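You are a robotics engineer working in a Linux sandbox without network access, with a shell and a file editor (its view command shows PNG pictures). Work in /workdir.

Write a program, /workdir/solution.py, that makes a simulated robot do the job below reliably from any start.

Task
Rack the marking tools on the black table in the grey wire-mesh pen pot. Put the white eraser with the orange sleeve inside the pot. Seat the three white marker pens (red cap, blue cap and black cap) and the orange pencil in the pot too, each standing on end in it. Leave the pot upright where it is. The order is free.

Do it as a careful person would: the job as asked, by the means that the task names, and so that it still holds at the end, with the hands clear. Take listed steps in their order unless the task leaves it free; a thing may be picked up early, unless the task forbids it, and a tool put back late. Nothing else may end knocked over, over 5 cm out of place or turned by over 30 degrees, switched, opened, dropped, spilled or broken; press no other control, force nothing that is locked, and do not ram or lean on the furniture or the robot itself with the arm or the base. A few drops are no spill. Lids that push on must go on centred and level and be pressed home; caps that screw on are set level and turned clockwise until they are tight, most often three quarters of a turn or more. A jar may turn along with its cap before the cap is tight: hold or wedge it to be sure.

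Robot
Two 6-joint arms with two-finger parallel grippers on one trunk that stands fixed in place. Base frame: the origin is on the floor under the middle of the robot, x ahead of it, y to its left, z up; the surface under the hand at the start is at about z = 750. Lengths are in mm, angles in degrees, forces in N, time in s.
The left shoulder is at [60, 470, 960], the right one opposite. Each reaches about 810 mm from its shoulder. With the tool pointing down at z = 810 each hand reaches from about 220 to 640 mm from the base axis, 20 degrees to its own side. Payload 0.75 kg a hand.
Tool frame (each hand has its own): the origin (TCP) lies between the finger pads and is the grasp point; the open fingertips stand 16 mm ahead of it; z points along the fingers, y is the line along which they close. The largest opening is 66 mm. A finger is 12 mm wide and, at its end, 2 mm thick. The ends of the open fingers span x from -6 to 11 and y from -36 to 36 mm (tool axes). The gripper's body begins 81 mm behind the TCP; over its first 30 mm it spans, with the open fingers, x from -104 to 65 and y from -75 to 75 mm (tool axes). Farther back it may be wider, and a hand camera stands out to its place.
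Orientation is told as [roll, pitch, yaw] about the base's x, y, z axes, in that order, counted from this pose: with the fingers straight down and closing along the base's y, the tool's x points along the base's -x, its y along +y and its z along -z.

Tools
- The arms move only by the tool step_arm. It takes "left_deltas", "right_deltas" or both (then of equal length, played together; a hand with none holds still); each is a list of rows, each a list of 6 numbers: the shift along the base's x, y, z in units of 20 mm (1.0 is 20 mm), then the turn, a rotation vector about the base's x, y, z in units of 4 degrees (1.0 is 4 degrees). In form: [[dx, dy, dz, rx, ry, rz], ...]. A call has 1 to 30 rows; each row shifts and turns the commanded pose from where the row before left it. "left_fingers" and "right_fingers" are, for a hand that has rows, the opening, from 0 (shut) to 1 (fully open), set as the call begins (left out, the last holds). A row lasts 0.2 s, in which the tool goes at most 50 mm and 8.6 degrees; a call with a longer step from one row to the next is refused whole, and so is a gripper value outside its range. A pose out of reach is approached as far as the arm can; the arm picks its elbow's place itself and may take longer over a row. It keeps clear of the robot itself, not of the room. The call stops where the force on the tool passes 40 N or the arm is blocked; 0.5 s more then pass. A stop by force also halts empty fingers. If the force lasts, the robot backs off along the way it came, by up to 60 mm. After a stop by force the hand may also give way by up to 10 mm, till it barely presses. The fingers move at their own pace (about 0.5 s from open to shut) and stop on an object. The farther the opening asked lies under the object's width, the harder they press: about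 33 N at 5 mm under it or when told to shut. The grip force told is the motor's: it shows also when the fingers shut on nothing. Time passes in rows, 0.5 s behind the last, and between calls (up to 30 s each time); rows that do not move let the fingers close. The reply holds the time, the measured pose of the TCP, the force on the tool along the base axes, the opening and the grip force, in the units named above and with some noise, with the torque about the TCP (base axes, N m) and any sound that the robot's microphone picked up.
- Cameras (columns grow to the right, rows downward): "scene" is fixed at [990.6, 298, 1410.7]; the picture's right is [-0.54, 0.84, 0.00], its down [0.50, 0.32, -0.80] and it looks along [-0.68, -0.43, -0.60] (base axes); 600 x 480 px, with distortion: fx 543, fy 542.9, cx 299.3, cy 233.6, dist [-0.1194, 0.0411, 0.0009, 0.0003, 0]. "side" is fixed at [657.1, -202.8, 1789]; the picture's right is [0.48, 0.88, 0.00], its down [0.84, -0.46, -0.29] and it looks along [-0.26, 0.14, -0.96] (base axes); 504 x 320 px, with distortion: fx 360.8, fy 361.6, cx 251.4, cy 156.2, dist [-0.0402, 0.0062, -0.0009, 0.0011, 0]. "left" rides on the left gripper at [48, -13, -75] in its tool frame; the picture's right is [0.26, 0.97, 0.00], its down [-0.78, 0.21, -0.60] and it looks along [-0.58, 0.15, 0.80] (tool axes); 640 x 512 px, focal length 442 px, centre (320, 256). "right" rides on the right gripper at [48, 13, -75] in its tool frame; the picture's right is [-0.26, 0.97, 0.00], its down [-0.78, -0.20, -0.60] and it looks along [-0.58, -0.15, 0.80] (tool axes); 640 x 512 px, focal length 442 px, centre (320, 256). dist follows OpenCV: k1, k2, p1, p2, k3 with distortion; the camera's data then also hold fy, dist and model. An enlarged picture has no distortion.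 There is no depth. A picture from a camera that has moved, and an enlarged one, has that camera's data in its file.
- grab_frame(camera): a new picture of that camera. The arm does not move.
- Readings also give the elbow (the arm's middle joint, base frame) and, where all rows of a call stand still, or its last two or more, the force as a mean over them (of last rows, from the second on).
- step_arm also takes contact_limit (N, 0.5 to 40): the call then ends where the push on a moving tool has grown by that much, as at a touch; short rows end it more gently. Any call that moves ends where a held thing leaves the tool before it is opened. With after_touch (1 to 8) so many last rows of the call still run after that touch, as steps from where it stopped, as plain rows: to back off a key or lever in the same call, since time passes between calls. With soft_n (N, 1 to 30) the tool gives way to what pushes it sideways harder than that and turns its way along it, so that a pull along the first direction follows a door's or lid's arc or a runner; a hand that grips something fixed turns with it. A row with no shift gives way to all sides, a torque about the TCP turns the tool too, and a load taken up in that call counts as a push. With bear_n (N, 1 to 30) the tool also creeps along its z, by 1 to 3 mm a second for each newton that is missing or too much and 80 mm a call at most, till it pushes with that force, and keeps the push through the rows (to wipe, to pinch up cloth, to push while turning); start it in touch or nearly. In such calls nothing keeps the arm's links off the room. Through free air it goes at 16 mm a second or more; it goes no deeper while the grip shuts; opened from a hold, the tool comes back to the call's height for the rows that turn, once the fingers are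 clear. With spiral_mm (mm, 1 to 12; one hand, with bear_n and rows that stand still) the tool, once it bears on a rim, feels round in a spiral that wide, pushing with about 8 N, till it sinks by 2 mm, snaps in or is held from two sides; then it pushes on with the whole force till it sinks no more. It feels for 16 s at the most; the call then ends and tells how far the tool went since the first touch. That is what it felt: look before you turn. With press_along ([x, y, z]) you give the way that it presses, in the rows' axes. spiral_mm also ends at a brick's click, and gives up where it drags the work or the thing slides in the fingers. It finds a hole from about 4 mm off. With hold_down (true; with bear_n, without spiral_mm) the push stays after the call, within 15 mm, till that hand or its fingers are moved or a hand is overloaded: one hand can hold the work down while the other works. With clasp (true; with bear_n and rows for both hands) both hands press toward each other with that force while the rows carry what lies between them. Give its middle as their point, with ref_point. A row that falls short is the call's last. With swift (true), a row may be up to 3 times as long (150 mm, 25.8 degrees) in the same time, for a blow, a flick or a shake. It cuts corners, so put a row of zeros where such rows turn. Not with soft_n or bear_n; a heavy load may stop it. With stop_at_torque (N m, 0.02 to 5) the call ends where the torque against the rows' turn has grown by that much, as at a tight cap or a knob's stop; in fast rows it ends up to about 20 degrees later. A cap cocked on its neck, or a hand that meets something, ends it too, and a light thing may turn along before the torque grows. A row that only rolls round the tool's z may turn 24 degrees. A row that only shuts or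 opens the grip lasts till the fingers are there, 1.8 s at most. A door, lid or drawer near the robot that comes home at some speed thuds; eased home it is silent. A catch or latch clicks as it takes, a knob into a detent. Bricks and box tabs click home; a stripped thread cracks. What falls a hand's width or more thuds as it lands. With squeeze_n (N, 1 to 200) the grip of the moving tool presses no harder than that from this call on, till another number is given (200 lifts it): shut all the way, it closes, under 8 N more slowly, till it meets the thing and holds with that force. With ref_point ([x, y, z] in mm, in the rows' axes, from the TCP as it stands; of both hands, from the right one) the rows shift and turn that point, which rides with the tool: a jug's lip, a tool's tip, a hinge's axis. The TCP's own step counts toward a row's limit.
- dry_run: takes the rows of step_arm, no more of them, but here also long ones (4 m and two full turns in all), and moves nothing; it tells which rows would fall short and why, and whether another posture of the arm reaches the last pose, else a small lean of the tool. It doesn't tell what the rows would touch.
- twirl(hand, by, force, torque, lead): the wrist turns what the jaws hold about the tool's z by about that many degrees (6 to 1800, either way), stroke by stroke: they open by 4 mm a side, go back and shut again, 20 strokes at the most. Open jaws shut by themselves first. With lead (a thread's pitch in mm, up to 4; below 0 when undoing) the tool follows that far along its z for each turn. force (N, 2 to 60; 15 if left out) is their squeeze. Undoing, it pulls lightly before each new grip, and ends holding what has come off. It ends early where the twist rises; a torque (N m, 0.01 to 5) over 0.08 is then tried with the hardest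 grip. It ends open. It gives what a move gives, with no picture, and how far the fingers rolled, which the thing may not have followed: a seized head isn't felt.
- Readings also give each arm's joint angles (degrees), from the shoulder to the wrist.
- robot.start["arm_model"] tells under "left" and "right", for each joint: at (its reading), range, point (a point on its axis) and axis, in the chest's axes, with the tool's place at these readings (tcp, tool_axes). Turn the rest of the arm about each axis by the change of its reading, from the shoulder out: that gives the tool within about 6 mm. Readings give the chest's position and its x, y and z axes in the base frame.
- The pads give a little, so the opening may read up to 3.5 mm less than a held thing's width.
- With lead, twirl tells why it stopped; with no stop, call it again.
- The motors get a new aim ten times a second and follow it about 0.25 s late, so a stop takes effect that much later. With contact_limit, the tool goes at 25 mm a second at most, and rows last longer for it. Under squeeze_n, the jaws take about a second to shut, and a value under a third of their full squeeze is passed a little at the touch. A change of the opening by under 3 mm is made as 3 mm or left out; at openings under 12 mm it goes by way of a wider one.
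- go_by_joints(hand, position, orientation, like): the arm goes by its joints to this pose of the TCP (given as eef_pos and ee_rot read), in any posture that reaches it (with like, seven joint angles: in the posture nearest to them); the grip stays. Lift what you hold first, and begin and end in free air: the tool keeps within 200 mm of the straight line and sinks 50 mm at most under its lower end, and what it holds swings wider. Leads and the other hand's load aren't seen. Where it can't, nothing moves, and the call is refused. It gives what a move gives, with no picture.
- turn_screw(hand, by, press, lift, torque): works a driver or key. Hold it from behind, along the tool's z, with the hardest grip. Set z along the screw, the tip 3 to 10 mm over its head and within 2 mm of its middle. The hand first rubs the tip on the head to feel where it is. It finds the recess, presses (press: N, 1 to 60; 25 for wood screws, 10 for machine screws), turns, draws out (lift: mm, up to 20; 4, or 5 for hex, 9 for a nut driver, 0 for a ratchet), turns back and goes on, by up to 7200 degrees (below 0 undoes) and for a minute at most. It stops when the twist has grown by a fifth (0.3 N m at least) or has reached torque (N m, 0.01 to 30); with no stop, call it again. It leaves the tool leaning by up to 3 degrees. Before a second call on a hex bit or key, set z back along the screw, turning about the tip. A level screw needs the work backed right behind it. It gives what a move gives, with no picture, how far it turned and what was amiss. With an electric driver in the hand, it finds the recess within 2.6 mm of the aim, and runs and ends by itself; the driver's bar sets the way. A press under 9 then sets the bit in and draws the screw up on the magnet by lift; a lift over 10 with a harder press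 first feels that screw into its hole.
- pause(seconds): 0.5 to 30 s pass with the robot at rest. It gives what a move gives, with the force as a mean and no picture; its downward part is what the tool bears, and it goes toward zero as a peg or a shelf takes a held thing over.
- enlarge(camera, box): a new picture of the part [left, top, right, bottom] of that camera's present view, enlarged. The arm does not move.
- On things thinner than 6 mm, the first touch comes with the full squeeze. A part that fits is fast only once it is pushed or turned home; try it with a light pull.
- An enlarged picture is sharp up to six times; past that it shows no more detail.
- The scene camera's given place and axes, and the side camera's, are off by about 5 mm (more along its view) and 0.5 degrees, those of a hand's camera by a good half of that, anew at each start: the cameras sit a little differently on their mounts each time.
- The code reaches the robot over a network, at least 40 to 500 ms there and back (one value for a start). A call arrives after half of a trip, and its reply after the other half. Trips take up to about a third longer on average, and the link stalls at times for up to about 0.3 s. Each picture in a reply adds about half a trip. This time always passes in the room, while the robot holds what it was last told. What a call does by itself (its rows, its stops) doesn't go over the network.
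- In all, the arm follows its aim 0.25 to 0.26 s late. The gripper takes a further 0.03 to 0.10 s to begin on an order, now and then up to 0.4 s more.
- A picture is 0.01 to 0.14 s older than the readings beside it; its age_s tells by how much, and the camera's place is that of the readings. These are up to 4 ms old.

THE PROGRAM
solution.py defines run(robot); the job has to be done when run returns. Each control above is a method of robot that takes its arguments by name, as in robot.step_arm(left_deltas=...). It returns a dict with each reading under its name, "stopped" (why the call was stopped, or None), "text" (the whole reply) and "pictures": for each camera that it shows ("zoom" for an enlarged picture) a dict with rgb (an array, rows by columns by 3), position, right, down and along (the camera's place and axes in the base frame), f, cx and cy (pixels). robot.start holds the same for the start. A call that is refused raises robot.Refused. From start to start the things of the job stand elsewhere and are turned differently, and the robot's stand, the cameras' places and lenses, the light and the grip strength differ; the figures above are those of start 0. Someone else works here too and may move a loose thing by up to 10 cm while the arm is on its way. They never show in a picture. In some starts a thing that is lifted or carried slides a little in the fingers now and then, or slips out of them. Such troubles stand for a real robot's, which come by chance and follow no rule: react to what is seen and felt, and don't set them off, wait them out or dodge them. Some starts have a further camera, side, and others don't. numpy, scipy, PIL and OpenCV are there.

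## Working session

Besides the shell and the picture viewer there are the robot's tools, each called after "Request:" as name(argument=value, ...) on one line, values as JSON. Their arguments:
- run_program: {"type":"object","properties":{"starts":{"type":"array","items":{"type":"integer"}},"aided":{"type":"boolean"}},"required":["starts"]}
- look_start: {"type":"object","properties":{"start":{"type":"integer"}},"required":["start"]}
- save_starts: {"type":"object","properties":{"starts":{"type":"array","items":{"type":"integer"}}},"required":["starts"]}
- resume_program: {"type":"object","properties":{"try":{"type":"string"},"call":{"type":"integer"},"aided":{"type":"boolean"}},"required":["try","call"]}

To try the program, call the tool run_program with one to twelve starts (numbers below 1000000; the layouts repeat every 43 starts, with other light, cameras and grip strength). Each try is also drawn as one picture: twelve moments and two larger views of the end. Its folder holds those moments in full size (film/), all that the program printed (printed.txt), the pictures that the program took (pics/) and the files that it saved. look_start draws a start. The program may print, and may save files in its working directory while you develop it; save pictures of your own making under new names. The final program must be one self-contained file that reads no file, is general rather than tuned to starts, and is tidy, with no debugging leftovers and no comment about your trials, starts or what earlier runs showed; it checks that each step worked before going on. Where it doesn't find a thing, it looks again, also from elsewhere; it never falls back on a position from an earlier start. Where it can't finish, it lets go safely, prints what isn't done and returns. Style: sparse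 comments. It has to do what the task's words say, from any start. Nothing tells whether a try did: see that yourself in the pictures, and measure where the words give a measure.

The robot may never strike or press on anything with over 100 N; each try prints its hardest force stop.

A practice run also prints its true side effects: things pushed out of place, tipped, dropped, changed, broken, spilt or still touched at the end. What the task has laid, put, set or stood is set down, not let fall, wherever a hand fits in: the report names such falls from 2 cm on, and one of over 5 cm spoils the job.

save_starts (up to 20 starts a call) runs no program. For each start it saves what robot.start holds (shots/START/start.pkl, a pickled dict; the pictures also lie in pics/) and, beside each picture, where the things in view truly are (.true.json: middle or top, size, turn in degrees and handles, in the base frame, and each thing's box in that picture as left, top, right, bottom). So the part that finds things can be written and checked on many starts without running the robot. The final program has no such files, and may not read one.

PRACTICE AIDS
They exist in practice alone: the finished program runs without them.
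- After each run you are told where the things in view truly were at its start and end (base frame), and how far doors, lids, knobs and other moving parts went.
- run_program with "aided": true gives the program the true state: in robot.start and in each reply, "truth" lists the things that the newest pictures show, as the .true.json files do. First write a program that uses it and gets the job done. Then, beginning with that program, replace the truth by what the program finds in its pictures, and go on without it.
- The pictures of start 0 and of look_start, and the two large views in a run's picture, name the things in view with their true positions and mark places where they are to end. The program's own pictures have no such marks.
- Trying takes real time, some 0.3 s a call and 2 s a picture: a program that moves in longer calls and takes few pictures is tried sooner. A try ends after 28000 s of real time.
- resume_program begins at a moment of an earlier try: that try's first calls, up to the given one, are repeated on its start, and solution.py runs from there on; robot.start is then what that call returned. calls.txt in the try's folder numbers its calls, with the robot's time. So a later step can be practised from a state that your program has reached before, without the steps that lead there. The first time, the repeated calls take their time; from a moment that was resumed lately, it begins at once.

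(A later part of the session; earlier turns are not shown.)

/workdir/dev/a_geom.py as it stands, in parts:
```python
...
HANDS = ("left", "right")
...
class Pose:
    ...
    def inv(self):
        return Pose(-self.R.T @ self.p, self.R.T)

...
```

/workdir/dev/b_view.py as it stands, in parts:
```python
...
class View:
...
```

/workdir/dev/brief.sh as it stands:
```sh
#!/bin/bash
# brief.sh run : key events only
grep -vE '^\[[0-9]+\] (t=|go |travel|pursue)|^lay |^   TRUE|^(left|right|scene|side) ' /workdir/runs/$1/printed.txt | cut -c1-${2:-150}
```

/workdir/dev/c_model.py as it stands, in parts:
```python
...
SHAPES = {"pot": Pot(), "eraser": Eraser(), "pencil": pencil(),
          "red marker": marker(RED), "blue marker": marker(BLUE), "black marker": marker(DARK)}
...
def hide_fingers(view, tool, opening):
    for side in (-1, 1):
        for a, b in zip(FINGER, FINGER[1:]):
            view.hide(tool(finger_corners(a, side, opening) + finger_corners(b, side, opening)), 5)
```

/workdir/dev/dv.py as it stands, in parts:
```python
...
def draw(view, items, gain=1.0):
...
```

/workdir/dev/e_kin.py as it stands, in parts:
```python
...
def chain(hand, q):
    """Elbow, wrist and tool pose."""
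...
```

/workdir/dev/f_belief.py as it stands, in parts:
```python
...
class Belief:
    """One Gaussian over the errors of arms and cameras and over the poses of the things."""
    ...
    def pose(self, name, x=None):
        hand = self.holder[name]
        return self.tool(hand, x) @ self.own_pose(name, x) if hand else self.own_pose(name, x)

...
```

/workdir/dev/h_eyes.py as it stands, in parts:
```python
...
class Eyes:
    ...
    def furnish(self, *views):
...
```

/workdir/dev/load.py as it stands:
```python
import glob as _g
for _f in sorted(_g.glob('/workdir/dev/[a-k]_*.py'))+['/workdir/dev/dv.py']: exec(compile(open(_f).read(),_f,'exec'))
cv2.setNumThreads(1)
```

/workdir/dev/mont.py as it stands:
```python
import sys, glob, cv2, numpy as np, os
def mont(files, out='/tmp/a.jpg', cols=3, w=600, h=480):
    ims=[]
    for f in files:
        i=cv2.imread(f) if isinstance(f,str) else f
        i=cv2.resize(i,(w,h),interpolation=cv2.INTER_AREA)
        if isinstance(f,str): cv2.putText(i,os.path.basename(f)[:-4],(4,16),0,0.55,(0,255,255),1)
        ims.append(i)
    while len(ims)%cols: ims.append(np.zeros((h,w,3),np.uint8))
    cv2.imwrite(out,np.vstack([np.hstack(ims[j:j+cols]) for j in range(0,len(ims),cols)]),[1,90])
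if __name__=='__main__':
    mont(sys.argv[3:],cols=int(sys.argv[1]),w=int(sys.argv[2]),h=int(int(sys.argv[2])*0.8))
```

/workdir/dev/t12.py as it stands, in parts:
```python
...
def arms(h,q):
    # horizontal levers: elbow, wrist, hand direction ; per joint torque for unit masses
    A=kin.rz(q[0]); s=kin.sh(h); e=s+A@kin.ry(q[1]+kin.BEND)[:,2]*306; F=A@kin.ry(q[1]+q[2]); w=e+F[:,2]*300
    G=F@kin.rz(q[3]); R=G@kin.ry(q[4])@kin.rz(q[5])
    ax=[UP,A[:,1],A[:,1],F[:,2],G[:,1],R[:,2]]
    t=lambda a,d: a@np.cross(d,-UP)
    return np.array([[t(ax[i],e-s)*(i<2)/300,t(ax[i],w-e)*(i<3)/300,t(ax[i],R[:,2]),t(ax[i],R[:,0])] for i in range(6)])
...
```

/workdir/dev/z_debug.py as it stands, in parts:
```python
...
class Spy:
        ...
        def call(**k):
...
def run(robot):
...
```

```bash
cd /workdir/dev && for s in 2 3 4 5 6 7; do echo "#### $s"; ./brief.sh 011_start$s 110 | grep -vE '=====|RECOVER|TEXT|jump|grip|^lower pot' | uniq -c | cut -c6- | head -40; done
```

```text
#### 2
 1 plan left cost 1.5 lay slant -114 tool [504.  42. 768.] az -36 cpu 12
 1 lower lay cost 1.3 foot [539.9  51.9 756. ] top [480.1  68.1 756. ] az -16
 1 plan left cost 1.8 stand slant 48 tool [485.  65. 767.] az -15 cpu 17
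 1 lower stand cost 1.5 foot [510.  60. 750.] top [510.  60. 812.] az 16
 1 plan left cost 1.6 pot slant -16 tool [510.  59. 819.] az -75 cpu 22
 1 plan left cost 0.1 pot slant 50 tool [543. 466. 767.] az -88 cpu 29
 1 the red marker isn't where it was
 1 plan left cost 0.1 pot slant 50 tool [543. 466. 767.] az -88 cpu 30
 1 plan left cost 0.1 pot slant 50 tool [599. 379. 767.] az -77 cpu 31
 1 plan left cost 0.1 pot slant 50 tool [596. 390. 767.] az -77 cpu 31
 1 plan left cost 1.3 lay slant -90 tool [404. 358. 766.] az -33 cpu 39
 1 lower lay cost 0.9 foot [385. 108. 759.] top [515.  72. 759.] az -15
 1 plan left cost 0.2 pot slant 43 tool [391. 107. 767.] az -15 cpu 41
 1 something is in the way of the blue marker
 1 plan left cost 0.0 pot slant 50 tool [386.  11. 767.] az -92 cpu 49
 1 plan left cost 0.1 pot slant 50 tool [302. 316. 767.] az -127 cpu 54
 1 [363] STOP stopped in row 1 (left hand): the force on the tool passed its limit at 45 N (the readings are from
 1 the fingers missed the pencil
 1 plan left cost 2.1 pot slant 50 tool [302. 316. 767.] az -127 cpu 54
 1 strays ['black marker']
 1 plan left cost 1.4 lay slant 78 tool [446. 308. 770.] az -32 cpu 75
 1 the black marker isn't where it was
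 1 plan left cost 0.0 pot slant 50 tool [392. 344. 767.] az -70 cpu 80
 1 the black marker isn't where it was
 1 strays []
 1 cpu 100 calls 434 pictures 157 attempts {'eraser': 3, 'pencil': 2, 'red marker': 2, 'blue marker': 3, 'black m
#### 3
 1 plan left cost 1.6 lay slant -102 tool [522. 111. 771.] az -26 cpu 13
 1 plan left cost 2.0 lay slant -102 tool [532. 117. 771.] az -26 cpu 15
 1 lower lay cost 1.4 foot [571.  120.3 756. ] top [509.  119.7 756. ] az 1
 1 plan left cost 1.8 stand slant 55 tool [516. 120. 768.] az 1 cpu 19
 1 lower stand cost 1.5 foot [540. 120. 750.] top [540. 120. 812.] az 15
 1 plan left cost 1.5 pot slant -16 tool [540. 123. 819.] az -75 cpu 23
 1 plan left cost 0.0 pot slant 50 tool [447. 416. 767.] az -85 cpu 34
 1 [136] STOP stopped in row 1 (left hand): the force on the tool passed its limit at 40 N (the readings are from
 1 plan left cost 0.0 pot slant 50 tool [446. 416. 767.] az -87 cpu 57
 1 plan left cost 3.3 lay slant 66 tool [248. 391. 771.] az -94 cpu 67
 1 [235] STOP stopped in row 6 (left hand): the force on the tool passed its limit at 40 N (the readings are from
 1 [237] STOP stopped in row 6 (left hand): the held thing left the tool; the commanded pose is now the measured 
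 1 the left arm stopped: stopped in row 6 (left hand): the held thing left the tool; the commanded pose is now th
 1 plan left cost 3.6 lay slant -102 tool [232. 348. 773.] az -94 cpu 71
 1 lower lay cost 1.2 foot [483.9 181.6 759. ] top [416.1 298.4 759. ] az -60
 1 plan left cost 0.1 pot slant 50 tool [420. 291. 767.] az -60 cpu 74
 1 plan left cost 0.5 pot slant 66 tool [430. 142. 768.] az -84 cpu 83
 1 [325] STOP stopped in row 1 (left hand): the force on the tool passed its limit at 40 N (the readings are from
 1 plan left cost 0.7 lay slant -78 tool [350. 196. 766.] az -40 cpu 91
 1 lower lay cost 0.4 foot [328.2 253.4 753.6] top [451.8 286.6 753.6] az -165
 1 plan left cost 0.2 pot slant 50 tool [337. 255. 767.] az 15 cpu 95
 1 [400] STOP stopped in row 8 (left hand): the held thing left the tool; the commanded pose is now the measured 
 1 the left arm stopped: stopped in row 8 (left hand): the held thing left the tool; the commanded pose is now th
 1 plan left cost 1.3 lay slant -102 tool [626. 389. 769.] az 85 cpu 98
 1 plan left cost 1.3 lay slant -102 tool [627. 381. 769.] az -98 cpu 98
 1 lower lay cost 0.9 foot [328.2 253.2 757.2] top [451.8 286.8 757.2] az -165
 1 plan left cost 0.2 pot slant 58 tool [338. 256. 768.] az 15 cpu 101
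 1 plan left cost 0.6 pot slant 50 tool [340. 256. 767.] az 15 cpu 101
 1 [448] STOP stopped in row 1 (left hand): the force on the tool passed its limit at 40 N (the readings are from
 1 the fingers missed the pencil
 1 plan left cost 0.6 pot slant 66 tool [433. 281. 768.] az -165 cpu 102
 1 strays ['eraser']
 1 plan left cost 1.5 lay slant 54 tool [501. 308. 768.] az -112 cpu 119
 1 the eraser isn't where it was
 1 strays ['eraser']
 1 Not done: the eraser isn't in the pot.
 1 cpu 133 calls 510 pictures 197 attempts {'eraser': 5, 'pencil': 5, 'red marker': 2, 'blue marker': 3, 'black m
#### 4
 1 plan right cost 1.2 stand slant 48 tool [389.  69. 767.] az 106 cpu 14
 1 the eraser isn't where it was
 1 plan right cost 1.7 stand slant 42 tool [391.  72. 767.] az 107 cpu 19
 1 the eraser isn't where it was
 1 plan right cost 1.2 stand slant 48 tool [351. -14. 767.] az 104 cpu 23
 1 lower stand cost 1.2 foot [390.   0. 750.] top [390.  -0. 812.] az -15
 1 plan left cost 1.1 pot slant -8 tool [391.   1. 819.] az -105 cpu 27
 1 plan left cost 3.1 stand slant 48 tool [326. 155. 767.] az 116 cpu 48
 1 the eraser isn't where it was
 1 plan left cost 0.8 pot slant 66 tool [510. 349. 768.] az 29 cpu 72
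 1 plan left cost 1.0 lay slant -90 tool [318. 349. 766.] az -41 cpu 82
 1 [277] STOP stopped in row 1 (left hand): the force on the tool passed its limit at 40 N (the readings are from
 1 the fingers missed the blue marker
 1 plan left cost 1.3 lay slant -102 tool [310. 358. 770.] az 137 cpu 83
 1 lower lay cost 0.9 foot [508.3 124.1 759. ] top [391.7  55.9 759. ] az -150
 1 plan left cost 0.0 pot slant 50 tool [398.  62. 767.] az 30 cpu 86
 1 plan right cost 3.2 pot slant 66 tool [490. -87. 768.] az 68 cpu 93
 1 plan left cost 1.2 pot slant 50 tool [324. 158. 767.] az 117 cpu 98
 1 strays []
 1 cpu 113 calls 456 pictures 186 attempts {'eraser': 6, 'pencil': 1, 'red marker': 1, 'blue marker': 3, 'black m
#### 5
 1 plan right cost 1.3 stand slant 55 tool [ 384. -357.  768.] az 95 cpu 13
 1 [32] STOP stopped in row 1 (right hand): the force on the tool passed its limit at 40 N (the readings are from
 1 the fingers missed the eraser
 1 plan right cost 2.2 stand slant 55 tool [ 383. -309.  768.] az -84 cpu 17
 1 lower stand cost 1.1 foot [ 390. -330.  750.] top [ 390. -330.  812.] az -45
 1 plan right cost 1.0 pot slant -8 tool [ 391. -330.  819.] az 46 cpu 22
 1 plan right cost 0.7 pot slant 50 tool [568.  -2. 767.] az 59 cpu 29
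 1 plan left cost 0.4 lay slant -102 tool [425.  65. 767.] az -14 cpu 34
 1 lower lay cost 0.6 foot [508.1  94.4 759. ] top [391.9  25.6 759. ] az -150
 1 plan right cost 0.2 pot slant 58 tool [404.  30. 768.] az 31 cpu 38
 1 plan right cost 1.6 pot slant 58 tool [ 269. -486.  768.] az 90 cpu 42
 1 [248] STOP stopped in row 7 (right hand): the force on the tool passed its limit at 40 N (the readings are fro
 1 plan right cost 1.9 pot slant 66 tool [320. -44. 768.] az -86 cpu 46
 1 strays []
 1 cpu 64 calls 322 pictures 111 attempts {'eraser': 3, 'pencil': 1, 'red marker': 1, 'blue marker': 2, 'black ma
#### 6
 1 plan left cost 1.7 stand slant 48 tool [445.  97. 767.] az 4 cpu 14
 1 plan left cost 1.4 stand slant 48 tool [451. 103. 767.] az 3 cpu 17
 1 [32] STOP stopped in row 1 (left hand): the force on the tool passed its limit at 40 N (the readings are from 
 1 the fingers missed the eraser
 1 plan left cost 3.4 stand slant 48 tool [451. 103. 767.] az 4 cpu 20
 1 lower stand cost 1.3 foot [480.  60. 750.] top [480.  60. 812.] az -0
 1 plan left cost 1.3 pot slant -8 tool [480.  58. 819.] az -90 cpu 24
 1 plan left cost 0.0 pot slant 50 tool [591. 300. 767.] az -63 cpu 32
 1 plan left cost 1.0 lay slant -90 tool [288. 332. 766.] az -29 cpu 42
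 1 [158] STOP stopped in row 1 (left hand): the force on the tool passed its limit at 45 N (the readings are from
 1 the fingers missed the blue marker
 1 plan left cost 1.4 lay slant -54 tool [288. 332. 765.] az -29 cpu 43
 1 [174] STOP stopped in row 1 (left hand): the force on the tool passed its limit at 40 N (the readings are from
 1 the fingers missed the blue marker
 1 plan left cost 1.5 lay slant -78 tool [319. 314. 766.] az -29 cpu 44
 1 [190] STOP stopped in row 1 (left hand): the force on the tool passed its limit at 40 N (the readings are from
 1 the fingers missed the blue marker
 1 plan left cost 2.1 lay slant -102 tool [276. 336. 770.] az 153 cpu 45
 1 [208] STOP stopped in row 1 (left hand): the force on the tool passed its limit at 40 N (the readings are from
 1 lower lay cost 0.8 foot [485.1  77.7 759. ] top [354.9  42.3 759. ] az -165
 1 plan left cost 0.0 pot slant 50 tool [364.  43. 767.] az 15 cpu 48
 1 plan right cost 0.2 lay slant -102 tool [ 430. -134.  767.] az 47 cpu 55
 1 the black marker isn't where it was
 1 plan right cost 0.1 lay slant -102 tool [462. -99. 767.] az 47 cpu 56
 1 plan right cost 0.2 lay slant -102 tool [ 429. -134.  767.] az 47 cpu 57
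 1 lower lay cost 0.2 foot [419.9 -82.5 759. ] top [ 420.1 -217.5  759. ] az -90
 1 plan left cost 0.1 pot slant 50 tool [419. -91. 767.] az -90 cpu 60
 1 [341] STOP stopped in row 1 (left hand): the held thing left the tool; the commanded pose is now the measured 
 1 the left arm stopped: stopped in row 1 (left hand): the held thing left the tool; the commanded pose is now th
 1 plan left cost 0.1 pot slant 50 tool [421. -77. 767.] az -94 cpu 65
 1 plan left cost 1.1 lay slant -102 tool [322. 248. 767.] az -17 cpu 75
 1 lower lay cost 0.9 foot [345.8 272.  753.6] top [314.2 148.  753.6] az -105
 1 plan left cost 0.2 pot slant 50 tool [317. 157. 767.] az 76 cpu 79
 1 strays ['pencil']
 1 plan left cost 1.3 pot slant 50 tool [356. 309. 767.] az -51 cpu 98
 1 the pencil isn't where it was
 1 plan left cost 1.2 pot slant 50 tool [358. 307. 767.] az -52 cpu 100
 1 the pencil isn't where it was
 1 strays ['pencil']
 1 Not done: the pencil isn't in the pot.
#### 7
 1 plan left cost 1.2 lay slant -102 tool [394. 114. 767.] az 18 cpu 14
 1 lower lay cost 1.2 foot [446.8  75.7 756. ] top [393.2  44.3 756. ] az -150
 1 plan left cost 1.4 stand slant 48 tool [397.  45. 767.] az 31 cpu 20
 1 lower stand cost 1.4 foot [420.  60. 750.] top [420.  60. 812.] az -75
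 1 plan left cost 1.1 pot slant -8 tool [420.  61. 819.] az 15 cpu 28
 1 plan left cost 0.0 pot slant 50 tool [421. 388. 767.] az -91 cpu 35
 1 plan left cost 0.7 pot slant 58 tool [293. 270. 768.] az 96 cpu 45
 1 plan right cost 0.0 lay slant -102 tool [ 409. -120.  767.] az 67 cpu 52
 1 lower lay cost 0.0 foot [420.2 -52.5 759. ] top [ 419.8 -187.5  759. ] az -90
 1 plan left cost 0.0 pot slant 50 tool [420. -61. 767.] az -90 cpu 55
 1 plan left cost 3.5 pot slant 50 tool [339. 168. 767.] az 36 cpu 63
 1 [320] STOP stopped in row 1 (left hand): the force on the tool passed its limit at 40 N (the readings are from
 1 the fingers missed the pencil
 1 plan left cost 0.3 lay slant -102 tool [380. 198. 767.] az 36 cpu 64
 1 lower lay cost 0.3 foot [407.3 148.4 753.6] top [372.7 271.6 753.6] az 105
 1 plan left cost 0.0 pot slant 50 tool [376. 263. 767.] az -75 cpu 67
 1 [364] STOP stopped in row 1 (left hand): the force on the tool passed its limit at 40 N (the readings are from
 1 strays ['black marker', 'pencil']
12 there is no way to take the black marker
 1 plan left cost 0.1 pot slant 50 tool [361. 271. 767.] az -75 cpu 92
 1 [436] STOP stopped in row 1 (left hand): the force on the tool passed its limit at 40 N (the readings are from
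 1 the fingers missed the pencil
 1 plan left cost 1.3 pot slant 50 tool [386. 173. 767.] az 105 cpu 93
 1 plan left cost 1.1 pot slant 66 tool [391. 176. 768.] az 106 cpu 93
 1 strays ['eraser', 'pencil']
 1 Not done: the eraser isn't in the pot.
 1 Not done: the black marker isn't in the pot.
 1 Not done: the pencil isn't in the pot.
 1 cpu 108 calls 489 pictures 173 attempts {'eraser': 3, 'pencil': 5, 'red marker': 1, 'blue marker': 1, 'black m
```

```bash
cd /workdir/dev && cat > t22.py <<'EOF'
exec(open('load.py').read())
for s in range(8):
    M=pickle.load(open(f'/workdir/runs/011_start{s}/moves.pkl','rb'))
    for i,(n,h,qs,q,r,held,F) in enumerate(M):
        if r and 'force' in r:
            print('start',s,'call',n,h,'q',np.degrees(q).round(), r[8:16])
            for m in M[i-3:i+1]:
                print('     ',m[0],len(m[2]),'cmd-read',(chain(h,m[2][-1])[2].p-chain(h,m[3])[2].p),'z',chain(h,m[3])[2].p[2].round(1),'F',m[6])
EOF
python3 t22.py | head -90
```

```text
start 0 call 540 right q [ 64.  29. 115. -46.  22.  84.] in row 1
      536 2 cmd-read [1.4 6.6 3.9] z 787.6 F [-4.6, -10.2, 4.7]
      538 3 cmd-read [-2.   2.4  0.4] z 780.0 F [1.4, 1.3, 5.5]
      539 6 cmd-read [-0.1  5.8 -1.2] z 769.9 F [-7.1, -10.4, 13.6]
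      540 4 cmd-read [-1.3  6.9 -1.2] z 769.9 F [-0.4, -2.4, 2.6]
start 2 call 363 left q [ -8.  29. 126. -44.  56. 152.] in row 1
      360 3 cmd-read [10.8 -0.4 11.2] z 778.8 F [-3.8, -1.7, -8.6]
      361 5 cmd-read [11.7 -0.9  9.6] z 779.7 F [-2.6, 0.2, -7.8]
      362 6 cmd-read [ 1.8 -1.3 -4.4] z 770.0 F [-9.2, 6.0, 23.3]
      363 4 cmd-read [ 5.6 -3.2 -3.9] z 769.5 F [-0.3, -4.1, -0.9]
start 3 call 136 left q [ 12.  36. 110. -55.  55. 140.] in row 1
      133 3 cmd-read [3.7 1.7 1.6] z 781.9 F [-8.7, -2.2, 6.2]
      134 3 cmd-read [-1.7  0.4  1.6] z 779.0 F [3.5, -1.0, 4.4]
      135 6 cmd-read [ 3.9 -0.4 -3.2] z 772.4 F [-20.3, -0.4, 18.1]
      136 4 cmd-read [ 3.5 -0.2 -3.3] z 772.5 F [-0.4, 0.8, 0.8]
start 3 call 235 left q [  1.  16. 145. -39.  41. 134.] in row 6
      232 3 cmd-read [ 1.8 -2.3 -1.1] z 781.3 F [-3.6, 1.6, 7.7]
      233 2 cmd-read [ 2.7 -1.6  4.9] z 781.3 F [7.0, -0.9, -11.2]
      234 3 cmd-read [ 3.7 -2.2  4.1] z 782.5 F [9.3, 2.1, -9.7]
      235 6 cmd-read [ 4.9 -1.5 -7.1] z 773.5 F [-0.7, 1.3, 7.0]
start 3 call 325 left q [-33.  37.  98. -38.  35.  82.] in row 1
      322 3 cmd-read [ 6.5 -0.5  6.3] z 781.1 F [-11.0, 7.1, 5.8]
      323 3 cmd-read [1.7 1.6 5.3] z 778.4 F [-1.1, -1.2, 1.8]
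      324 6 cmd-read [ 0.3 -0.8 -2.6] z 770.3 F [-1.7, 4.8, 17.1]
      325 4 cmd-read [ 1.7  0.8 -3.1] z 770.8 F [6.7, -3.4, -0.7]
start 3 call 448 left q [ -57.   27.  133.   83.   40. -146.] in row 1
      444 5 cmd-read [ 2.6 -4.2  1.3] z 785.2 F [-5.3, 5.5, 6.3]
      446 3 cmd-read [ 1.8 -5.6  1. ] z 777.7 F [-5.2, 6.8, 7.7]
      447 6 cmd-read [ 1.  -4.  -4.5] z 769.0 F [-10.7, 13.8, 21.8]
      448 4 cmd-read [ 0.7 -1.6 -4.6] z 769.1 F [0.0, -1.8, -1.2]
start 4 call 277 left q [-23.  17. 135.  -5.  29.  22.] in row 1
      273 5 cmd-read [-1.5 -0.1 -3.1] z 785.0 F [5.2, -2.8, 6.2]
      275 3 cmd-read [-1.7  0.4 -3.6] z 776.0 F [4.8, -1.7, 6.4]
      276 6 cmd-read [ 1.2  0.3 -7.5] z 766.5 F [-4.0, 2.3, 30.5]
      277 4 cmd-read [ 2.4  2.8 -8.2] z 767.2 F [4.1, -1.2, 0.1]
start 5 call 32 right q [  -1.   29.  122.   54.   47. -139.] in row 1
      29 3 cmd-read [-1.  -1.8  0.1] z 777.9 F [5.6, 0.2, 6.4]
      30 3 cmd-read [10.3 -1.5 13.6] z 778.5 F [-3.2, 1.3, -8.2]
      31 6 cmd-read [ 2.9  1.5 -3.1] z 770.2 F [-14.0, -6.7, 21.8]
      32 4 cmd-read [ 0.8  0.8 -3.4] z 770.5 F [1.8, 0.9, 0.3]
start 5 call 248 right q [ -30.   20.  143.   45.   44. -158.] in row 7
      245 3 cmd-read [-1.4  1.  -1.7] z 776.9 F [3.7, -0.8, 7.1]
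      246 3 cmd-read [ 8.4 -3.4  5.9] z 777.0 F [-4.4, 0.8, -9.7]
      247 3 cmd-read [ 2.1 -0.5  4.9] z 778.9 F [6.8, -2.3, -10.8]
      248 7 cmd-read [ 3.1 -2.2 -6.8] z 769.4 F [-0.9, -2.4, 6.4]
start 6 call 32 left q [ -54.   44.   94.   62.   41. -113.] in row 1
      29 4 cmd-read [ 4.3 -2.5  6.4] z 773.2 F [-9.4, 12.9, 5.0]
      30 2 cmd-read [ 3.4 -4.3 21.5] z 772.1 F [8.8, -10.7, -8.7]
      31 6 cmd-read [ 5.2 -3.   2.8] z 763.9 F [-10.7, 9.8, 12.9]
      32 4 cmd-read [5.7 0.8 3. ] z 763.7 F [0.6, -1.1, -1.1]
start 6 call 158 left q [-29.  14. 140.  -5.  28.  -2.] in row 1
      154 2 cmd-read [ 4.5 -4.2  0.1] z 783.4 F [-9.0, 6.0, 6.4]
      156 3 cmd-read [-1.7 -0.4 -2.3] z 776.7 F [3.0, -2.4, 5.9]
      157 6 cmd-read [-2.4 -1.6 -6.8] z 766.9 F [0.3, 5.0, 38.6]
      158 4 cmd-read [-0.6  1.6 -7. ] z 767.1 F [-6.1, 3.4, 0.5]
start 6 call 174 left q [-29.  34. 113.  -6.  73.  -2.] in row 1
      170 2 cmd-read [ 7.2 -2.9 10.1] z 787.9 F [-5.5, 2.2, -7.0]
      172 3 cmd-read [-1.3  0.1  0.7] z 778.4 F [3.3, -0.3, 5.2]
      173 6 cmd-read [ 3.8 -4.  -6. ] z 771.5 F [-12.3, 10.2, 27.1]
      174 4 cmd-read [ 3.4 -3.8 -6.2] z 771.7 F [-3.6, 2.5, 0.4]
start 6 call 190 left q [-29.  23. 123.  -5.  48.  -1.] in row 1
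      185 5 cmd-read [-0.1 -1.3 -0.7] z 785.8 F [3.9, -2.3, 5.7]
      188 3 cmd-read [ 3.8 -4.   1.7] z 777.3 F [-7.2, 5.3, 5.9]
      189 6 cmd-read [-0.5 -0.6 -5.7] z 769.3 F [2.2, 0.6, 26.0]
      190 4 cmd-read [-1.   0.  -5.8] z 769.4 F [0.7, -0.9, 0.9]
start 6 call 208 left q [-36.  19. 132.   6.  45. 160.] in row 1
      205 3 cmd-read [ 3.4 -2.  -0.2] z 780.8 F [-8.0, 3.9, 5.5]
      206 2 cmd-read [ 1.5 -3.2  6.1] z 781.1 F [7.4, -4.2, -10.2]
      207 6 cmd-read [-2.5  1.2 -7.2] z 772.5 F [0.0, 0.3, 33.8]
      208 4 cmd-read [-0.7  4.6 -5.7] z 771.0 F [-3.5, 1.7, 1.2]
start 7 call 320 left q [ -67.   39.  103.   50.   60. -136.] in row 1
      316 5 cmd-read [ 2.8 -4.5  2.6] z 789.4 F [-6.4, 11.5, 4.4]
      318 3 cmd-read [ 0.8 -6.2  2.3] z 781.2 F [-5.5, 12.4, 6.8]
      319 6 cmd-read [ 0.1 -5.1 -4. ] z 772.5 F [-7.3, 11.2, 17.2]
      320 4 cmd-read [ 0.4 -5.9 -4.4] z 772.9 F [-0.2, 3.7, -1.1]
start 7 call 364 left q [-18.  27. 132. -95.  34. 148.] in row 1
      360 5 cmd-read [ 4.7 -2.2  1.1] z 783.4 F [-5.8, 2.7, 6.3]
      362 3 cmd-read [ 0.  -1.2  1.3] z 773.8 F [-0.6, -0.8, 5.2]
      363 6 cmd-read [ 3.  -3.9 -2.8] z 766.3 F [-17.0, 11.4, 20.8]
      364 4 cmd-read [ 0.7 -3.4 -2.9] z 766.4 F [-0.3, 0.1, 0.6]
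start 7 call 436 left q [-17.  26. 136. -97.  35. 153.] in row 1
      433 3 cmd-read [-0.8 -1.3  1. ] z 773.8 F [2.6, -0.6, 6.5]
      434 3 cmd-read [11.1 -2.5 13.7] z 773.9 F [-0.9, 0.4, -10.8]
      435 6 cmd-read [ 5.  -3.1 -2.8] z 766.6 F [-18.8, 11.3, 25.5]
      436 4 cmd-read [ 4.3 -2.7 -2.9] z 766.7 F [-1.8, -2.6, -1.4]
```

```bash
cd /workdir/dev && cat >> dv.py <<'EOF'
def unplain(o):
    if isinstance(o,tuple) and o and o[0]=='pose': return Pose(o[1],o[2])
    if isinstance(o,dict): return {k:unplain(v) for k,v in o.items()}
    return o
class Dummy: pass
_logs={}
def replay(run, call):
    """Eyes (with belief as before that picture) and the view taken at that call."""
    d=f'/workdir/runs/{run}'
    if run not in _logs: _logs[run]=pickle.load(open(d+'/log.pkl','rb'))
    e=[e for e in _logs[run] if e['pic'][0]==call][0]
    files=sorted((f for f in glob.glob(d+'/pics/*.png') if not os.path.basename(f).startswith('000_')),key=lambda f:int(os.path.basename(f).split('_')[0]))
    pic=dict(e['pic'][2]); pic['rgb']=cv2.imread(files[e['npic']-1])[...,::-1]
    B=Belief()
    for k,v in unplain(e['belief']).items(): setattr(B,k,copy.deepcopy(v))
    E=Eyes.__new__(Eyes); E.belief=B; E.arms=Dummy(); E.arms.opening=e['opening']; E.racked=list(e['racked']); E.facing=dict(e['facing']); E.ruled_out={n:[] for n in SHAPES}; E.fixed={}
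    v=View(pic,e['camera']); v.file=files[e['npic']-1]; v.truth=e['truth']; v.call=call
    if e['camera'] in HANDS: hide_fingers(v,v.told@B.mount[e['camera']].inv(),e['opening'][e['camera']])
    E.furnish(v)
    return E,v
import copy
def calls_of(run):
    if run not in _logs: _logs[run]=pickle.load(open(f'/workdir/runs/{run}/log.pkl','rb'))
    return [(e['pic'][0],e['camera']) for e in _logs[run]]
def show(run, calls, cols=3, w=520, gain=1.0):
    ims=[]
    for c in calls:
        E,v=replay(run,c); im=draw(v,[(n,E.belief.pose(n)) for n in E.belief.base],gain); im=cv2.resize(im,(640,512)); cv2.putText(im,f'{run[4:]} {c} {v.camera}',(4,20),0,0.7,(0,255,255),2); ims.append(im)
    return ims
EOF
grep -nE '^\[(4[7-9]|5[0-9]|6[0-9]|7[0-2])\]' ../runs/011_start1/printed.txt | cut -c1-200; echo; grep -n -A14 'lower pot' ../runs/011_start4/printed.txt | head -16 | cut -c1-200;  grep -n -m12 -E 'pursue.*era' ../runs/011_start4/printed.txt | cut -c1-200
```

```text
50:[47] go [468. -32. 836.] miss 5.2 off [-1.7 -3.  -6.2] w 27.9 F [2.6, 2.7, -8.9]
51:[48] go [467. -34. 869.] miss 2.0 off [-1.1  0.6 -2.5] w 27.9 F [-0.2, -2.3, -9.2]
54:[50] travel right [ -8. -26. 111.   0.  95.  -8.] err 0.2
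55:[51] travel left [-39. -12. 114.   0.  68.   0.] err 0.2
57:[52] t=143 left: era[ 30.9 -47.8 -25. ] az-56 el0 (T yaw105 tilt90 z750) m0.67; pot[-2.  -0.8 -0.3] m0.51; red[-2.5 -0.   0.1] m0.92
58:[53] travel left [-65.  18.  97.  24.  65. -97.] err 0.5
59:[54] t=149 left: blu[-3.2 -0.2  0.1] m0.56; pot[-2.3 -0.8 -0.3] m0.54; red[-2.8 -0.   0. ] m0.75
60:[56] travel left [-14.  16.  99. -20.  65.  92.] err 0.3
61:[57] t=158 left: bla[-2.8  1.8 -0.1] m0.64; blu[-3.   0.   0.1] m0.73; pot[-2.3 -0.5 -0.2] m0.59; red[-2.8  0.3  0. ] m0.88
62:[59] travel left [-14.   8. 105. -42.  63. -89.] err 0.2
63:[60] t=169 left: blu[-2.4  0.6  0.1] m0.73; pen[-2.   1.8  0.6] m0.78; pot[-1.8 -0.2 -0.2] m0.46
64:[63] travel left [-65.   8. 104.  46.  64.  83.] err 0.5
65:[64] t=185 left: blu[-2.1  0.6  0.1] m0.79; pen[-1.7  1.8  0.6] m0.85; pot[-1.7 -0.1 -0.3] m0.54; red[-2.1  0.5  0. ] m0.95
66:[65] travel left [-43.  47.  57. -14.  55.  37.] err 0.3
67:[66] t=193 left: 
68:[67] travel left [-67.  40.  60.  24.  65. -60.] err 0.6
69:[68] t=198 left: pot[-1.6 -0.  -0.3] m0.51
73:[72] travel left [  8. -26. 111.   0.  95.   8.] err 0.3

115:lower pot cost 1.3 foot [0.  7.5 0.2] top [-0.   7.5 62.2] az 90
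116-[113] go [441. 218. 935.] miss 0.9 off [-0.8  0.4  0.6] w 10.5 F [-11.1, 6.8, -1.6]
117-[114] t=253 left: era[ 0.  -0.9 -1.4] az52 el90 (T yaw-81 tilt90 z868) m0.46; pen[-1.2 -0.7  0.7] m0.88; pot[-0.2 -1.4 -0.2] m0.51
118-[116] go [441. 218. 935.] miss 0.9 off [-0.9  0.   0.2] w 10.5 F [-12.9, 9.2, -2.6]
119-[117] t=255 left: era[ 0.  -1.2 -1.9] az-67 el90 (T yaw-68 tilt90 z868) m0.49; pen[-1.2 -0.7  0.7] m0.90; pot[-0.2 -1.4 -0.2] m0.49
120-[118] go [441. 222. 903.] miss 1.0 off [-0.7  0.   0.4] w 10.5 F [4.0, -3.7, 5.9]
121-[119] go [441. 228. 868.] miss 1.7 off [0.1 1.6 0.1] w 10.5 F [4.9, -3.4, 5.3]
122-[120] t=259 left: era[-0.1 -1.3 -1.8] az-83 el90 (T yaw-65 tilt90 z801) m0.43; pot[-0.2 -1.4 -0.2] m0.40
123-[122] go [441. 233. 835.] miss 1.3 off [-0.8 -0.6 -1.2] w 10.5 F [-4.6, 3.9, -2.8]
124-[123] go [441. 235. 822.] miss 1.0 off [ 0.3  0.9 -0.1] w 10.5 F [2.3, -0.6, 5.4]
125-[124] grip 17 -> 17.3 tool [441.9 236.1 820.7] lowest 803.8
126-[125] go [442. 232. 845.] miss 2.5 off [-2.3  0.3 -1.3] w 17.3 F [-2.1, 1.8, -9.3]
127-[126] go [441. 216. 943.] miss 1.7 off [-1.5  0.  -1.1] w 17.3 F [-1.4, 0.8, -8.8]
128-[128] travel left [-30.  -7. 118.  -5.  54.   6.] err 0.6
129-[129] t=279 left: pot[ 0.6 -2.6 -0.2] m0.61
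--
60:[54] pursue n=316 score 0.68 era[-2.  -0.7 -0.5] az-75 el1 (T yaw104 tilt1 z807) moved [ 1.2  2.5 -1.4] 2deg ri:0.71/0.5 sc:0.36/0.2 si:0.77/0.8
65:[58] pursue n=271 score 0.45 era[-0.8 -2.1 -1. ] az-75 el89 (T yaw79 tilt90 z812) moved [0.5 1.3 0.3] 1deg ri:0.30/0.7 sc:0.68/0.9 si:0.17/0.2
106:[103] pursue n=271 score 0.53 era[-0.5 -1.5 -1. ] az-68 el89 (T yaw80 tilt90 z812) moved [-2.5 -1.2  1.5] 1deg le:-0.05/0.8 sc:0.86/0.8 si:0.77/0.6
111:[108] pursue n=271 score 0.52 era[ 0.5 -1.9 -1.6] az-91 el87 (T yaw101 tilt90 z875) moved [ 1.6 -0.9 -1.2] 2deg le:0.07/0.8 sc:0.77/0.8 si:0.74/0.7
132:[129] pursue n=1 score 0.17 era[-0.3 -1.1 -1.6] az96 el89 (T yaw160 tilt90 z754) moved [-0.4 -2.5 -0. ] 1deg le:0.11/1.0 sc:0.27/1.0 si:0.14/1.0
133:[129] pursue n=1786 score 0.17 era[-0.3 -1.1 -1.6] az96 el89 (T yaw160 tilt90 z754) moved [-0.4 -2.5 -0. ] 1deg le:0.11/1.0 sc:0.27/1.0 si:0.14/1.0
138:[133] pursue n=1 score 0.21 era[ 0.  -1.3 -1.1] az93 el89 (T yaw160 tilt90 z754) moved [-0.1 -2.7  0.5] 2deg le:0.21/1.0 sc:0.28/1.0 si:-0.18/0.1
139:[133] pursue n=1786 score 0.21 era[ 0.  -1.3 -1.1] az93 el89 (T yaw160 tilt90 z754) moved [-0.1 -2.7  0.5] 2deg le:0.21/1.0 sc:0.28/1.0 si:-0.18/0.1
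144:[138] pursue n=1 score 0.13 era[-0.1 -0.6 -0.9] az91 el89 (T yaw160 tilt90 z754) moved [-0.2 -2.   0.7] 1deg le:0.04/1.0 sc:0.24/1.0 si:0.10/1.0
145:[138] pursue n=1786 score 0.13 era[-0.1 -0.6 -0.9] az91 el89 (T yaw160 tilt90 z754) moved [-0.2 -2.   0.7] 1deg le:0.04/1.0 sc:0.24/1.0 si:0.10/1.0
168:[155] pursue n=1 score 0.17 era[-0.3 -1.  -1.9] az96 el90 (T yaw160 tilt90 z754) moved [-0.5 -2.4 -0.3] 1deg le:0.11/1.0 sc:0.27/1.0 si:0.13/1.0
169:[155] pursue n=1786 score 0.17 era[-0.3 -1.  -1.9] az96 el90 (T yaw160 tilt90 z754) moved [-0.5 -2.4 -0.3] 1deg le:0.11/1.0 sc:0.27/1.0 si:0.13/1.0
```

```bash
cd /workdir/dev && cat > t23.py <<'EOF'
exec(open('load.py').read())
ims=show('011_start1',[52,54,66],gain=1.2)+show('011_start4',[129,130,131],gain=1.2)
E,v=replay('011_start4',129); ims.append(cv2.imread(v.file))
print([c for c in calls_of('011_start0') if 36<c[0]<60])
ims+=show('011_start0',[41])
E,v=replay('011_start4',133); ims.append(cv2.imread(v.file))
mont(ims,cols=3,w=640,h=512)
EOF
python3 t23.py
```

```text
[(41, 'scene'), (43, 'right'), (44, 'scene'), (45, 'side'), (47, 'right'), (48, 'scene'), (49, 'side'), (52, 'right'), (53, 'scene'), (54, 'side'), (55, 'side'), (58, 'right')]
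```

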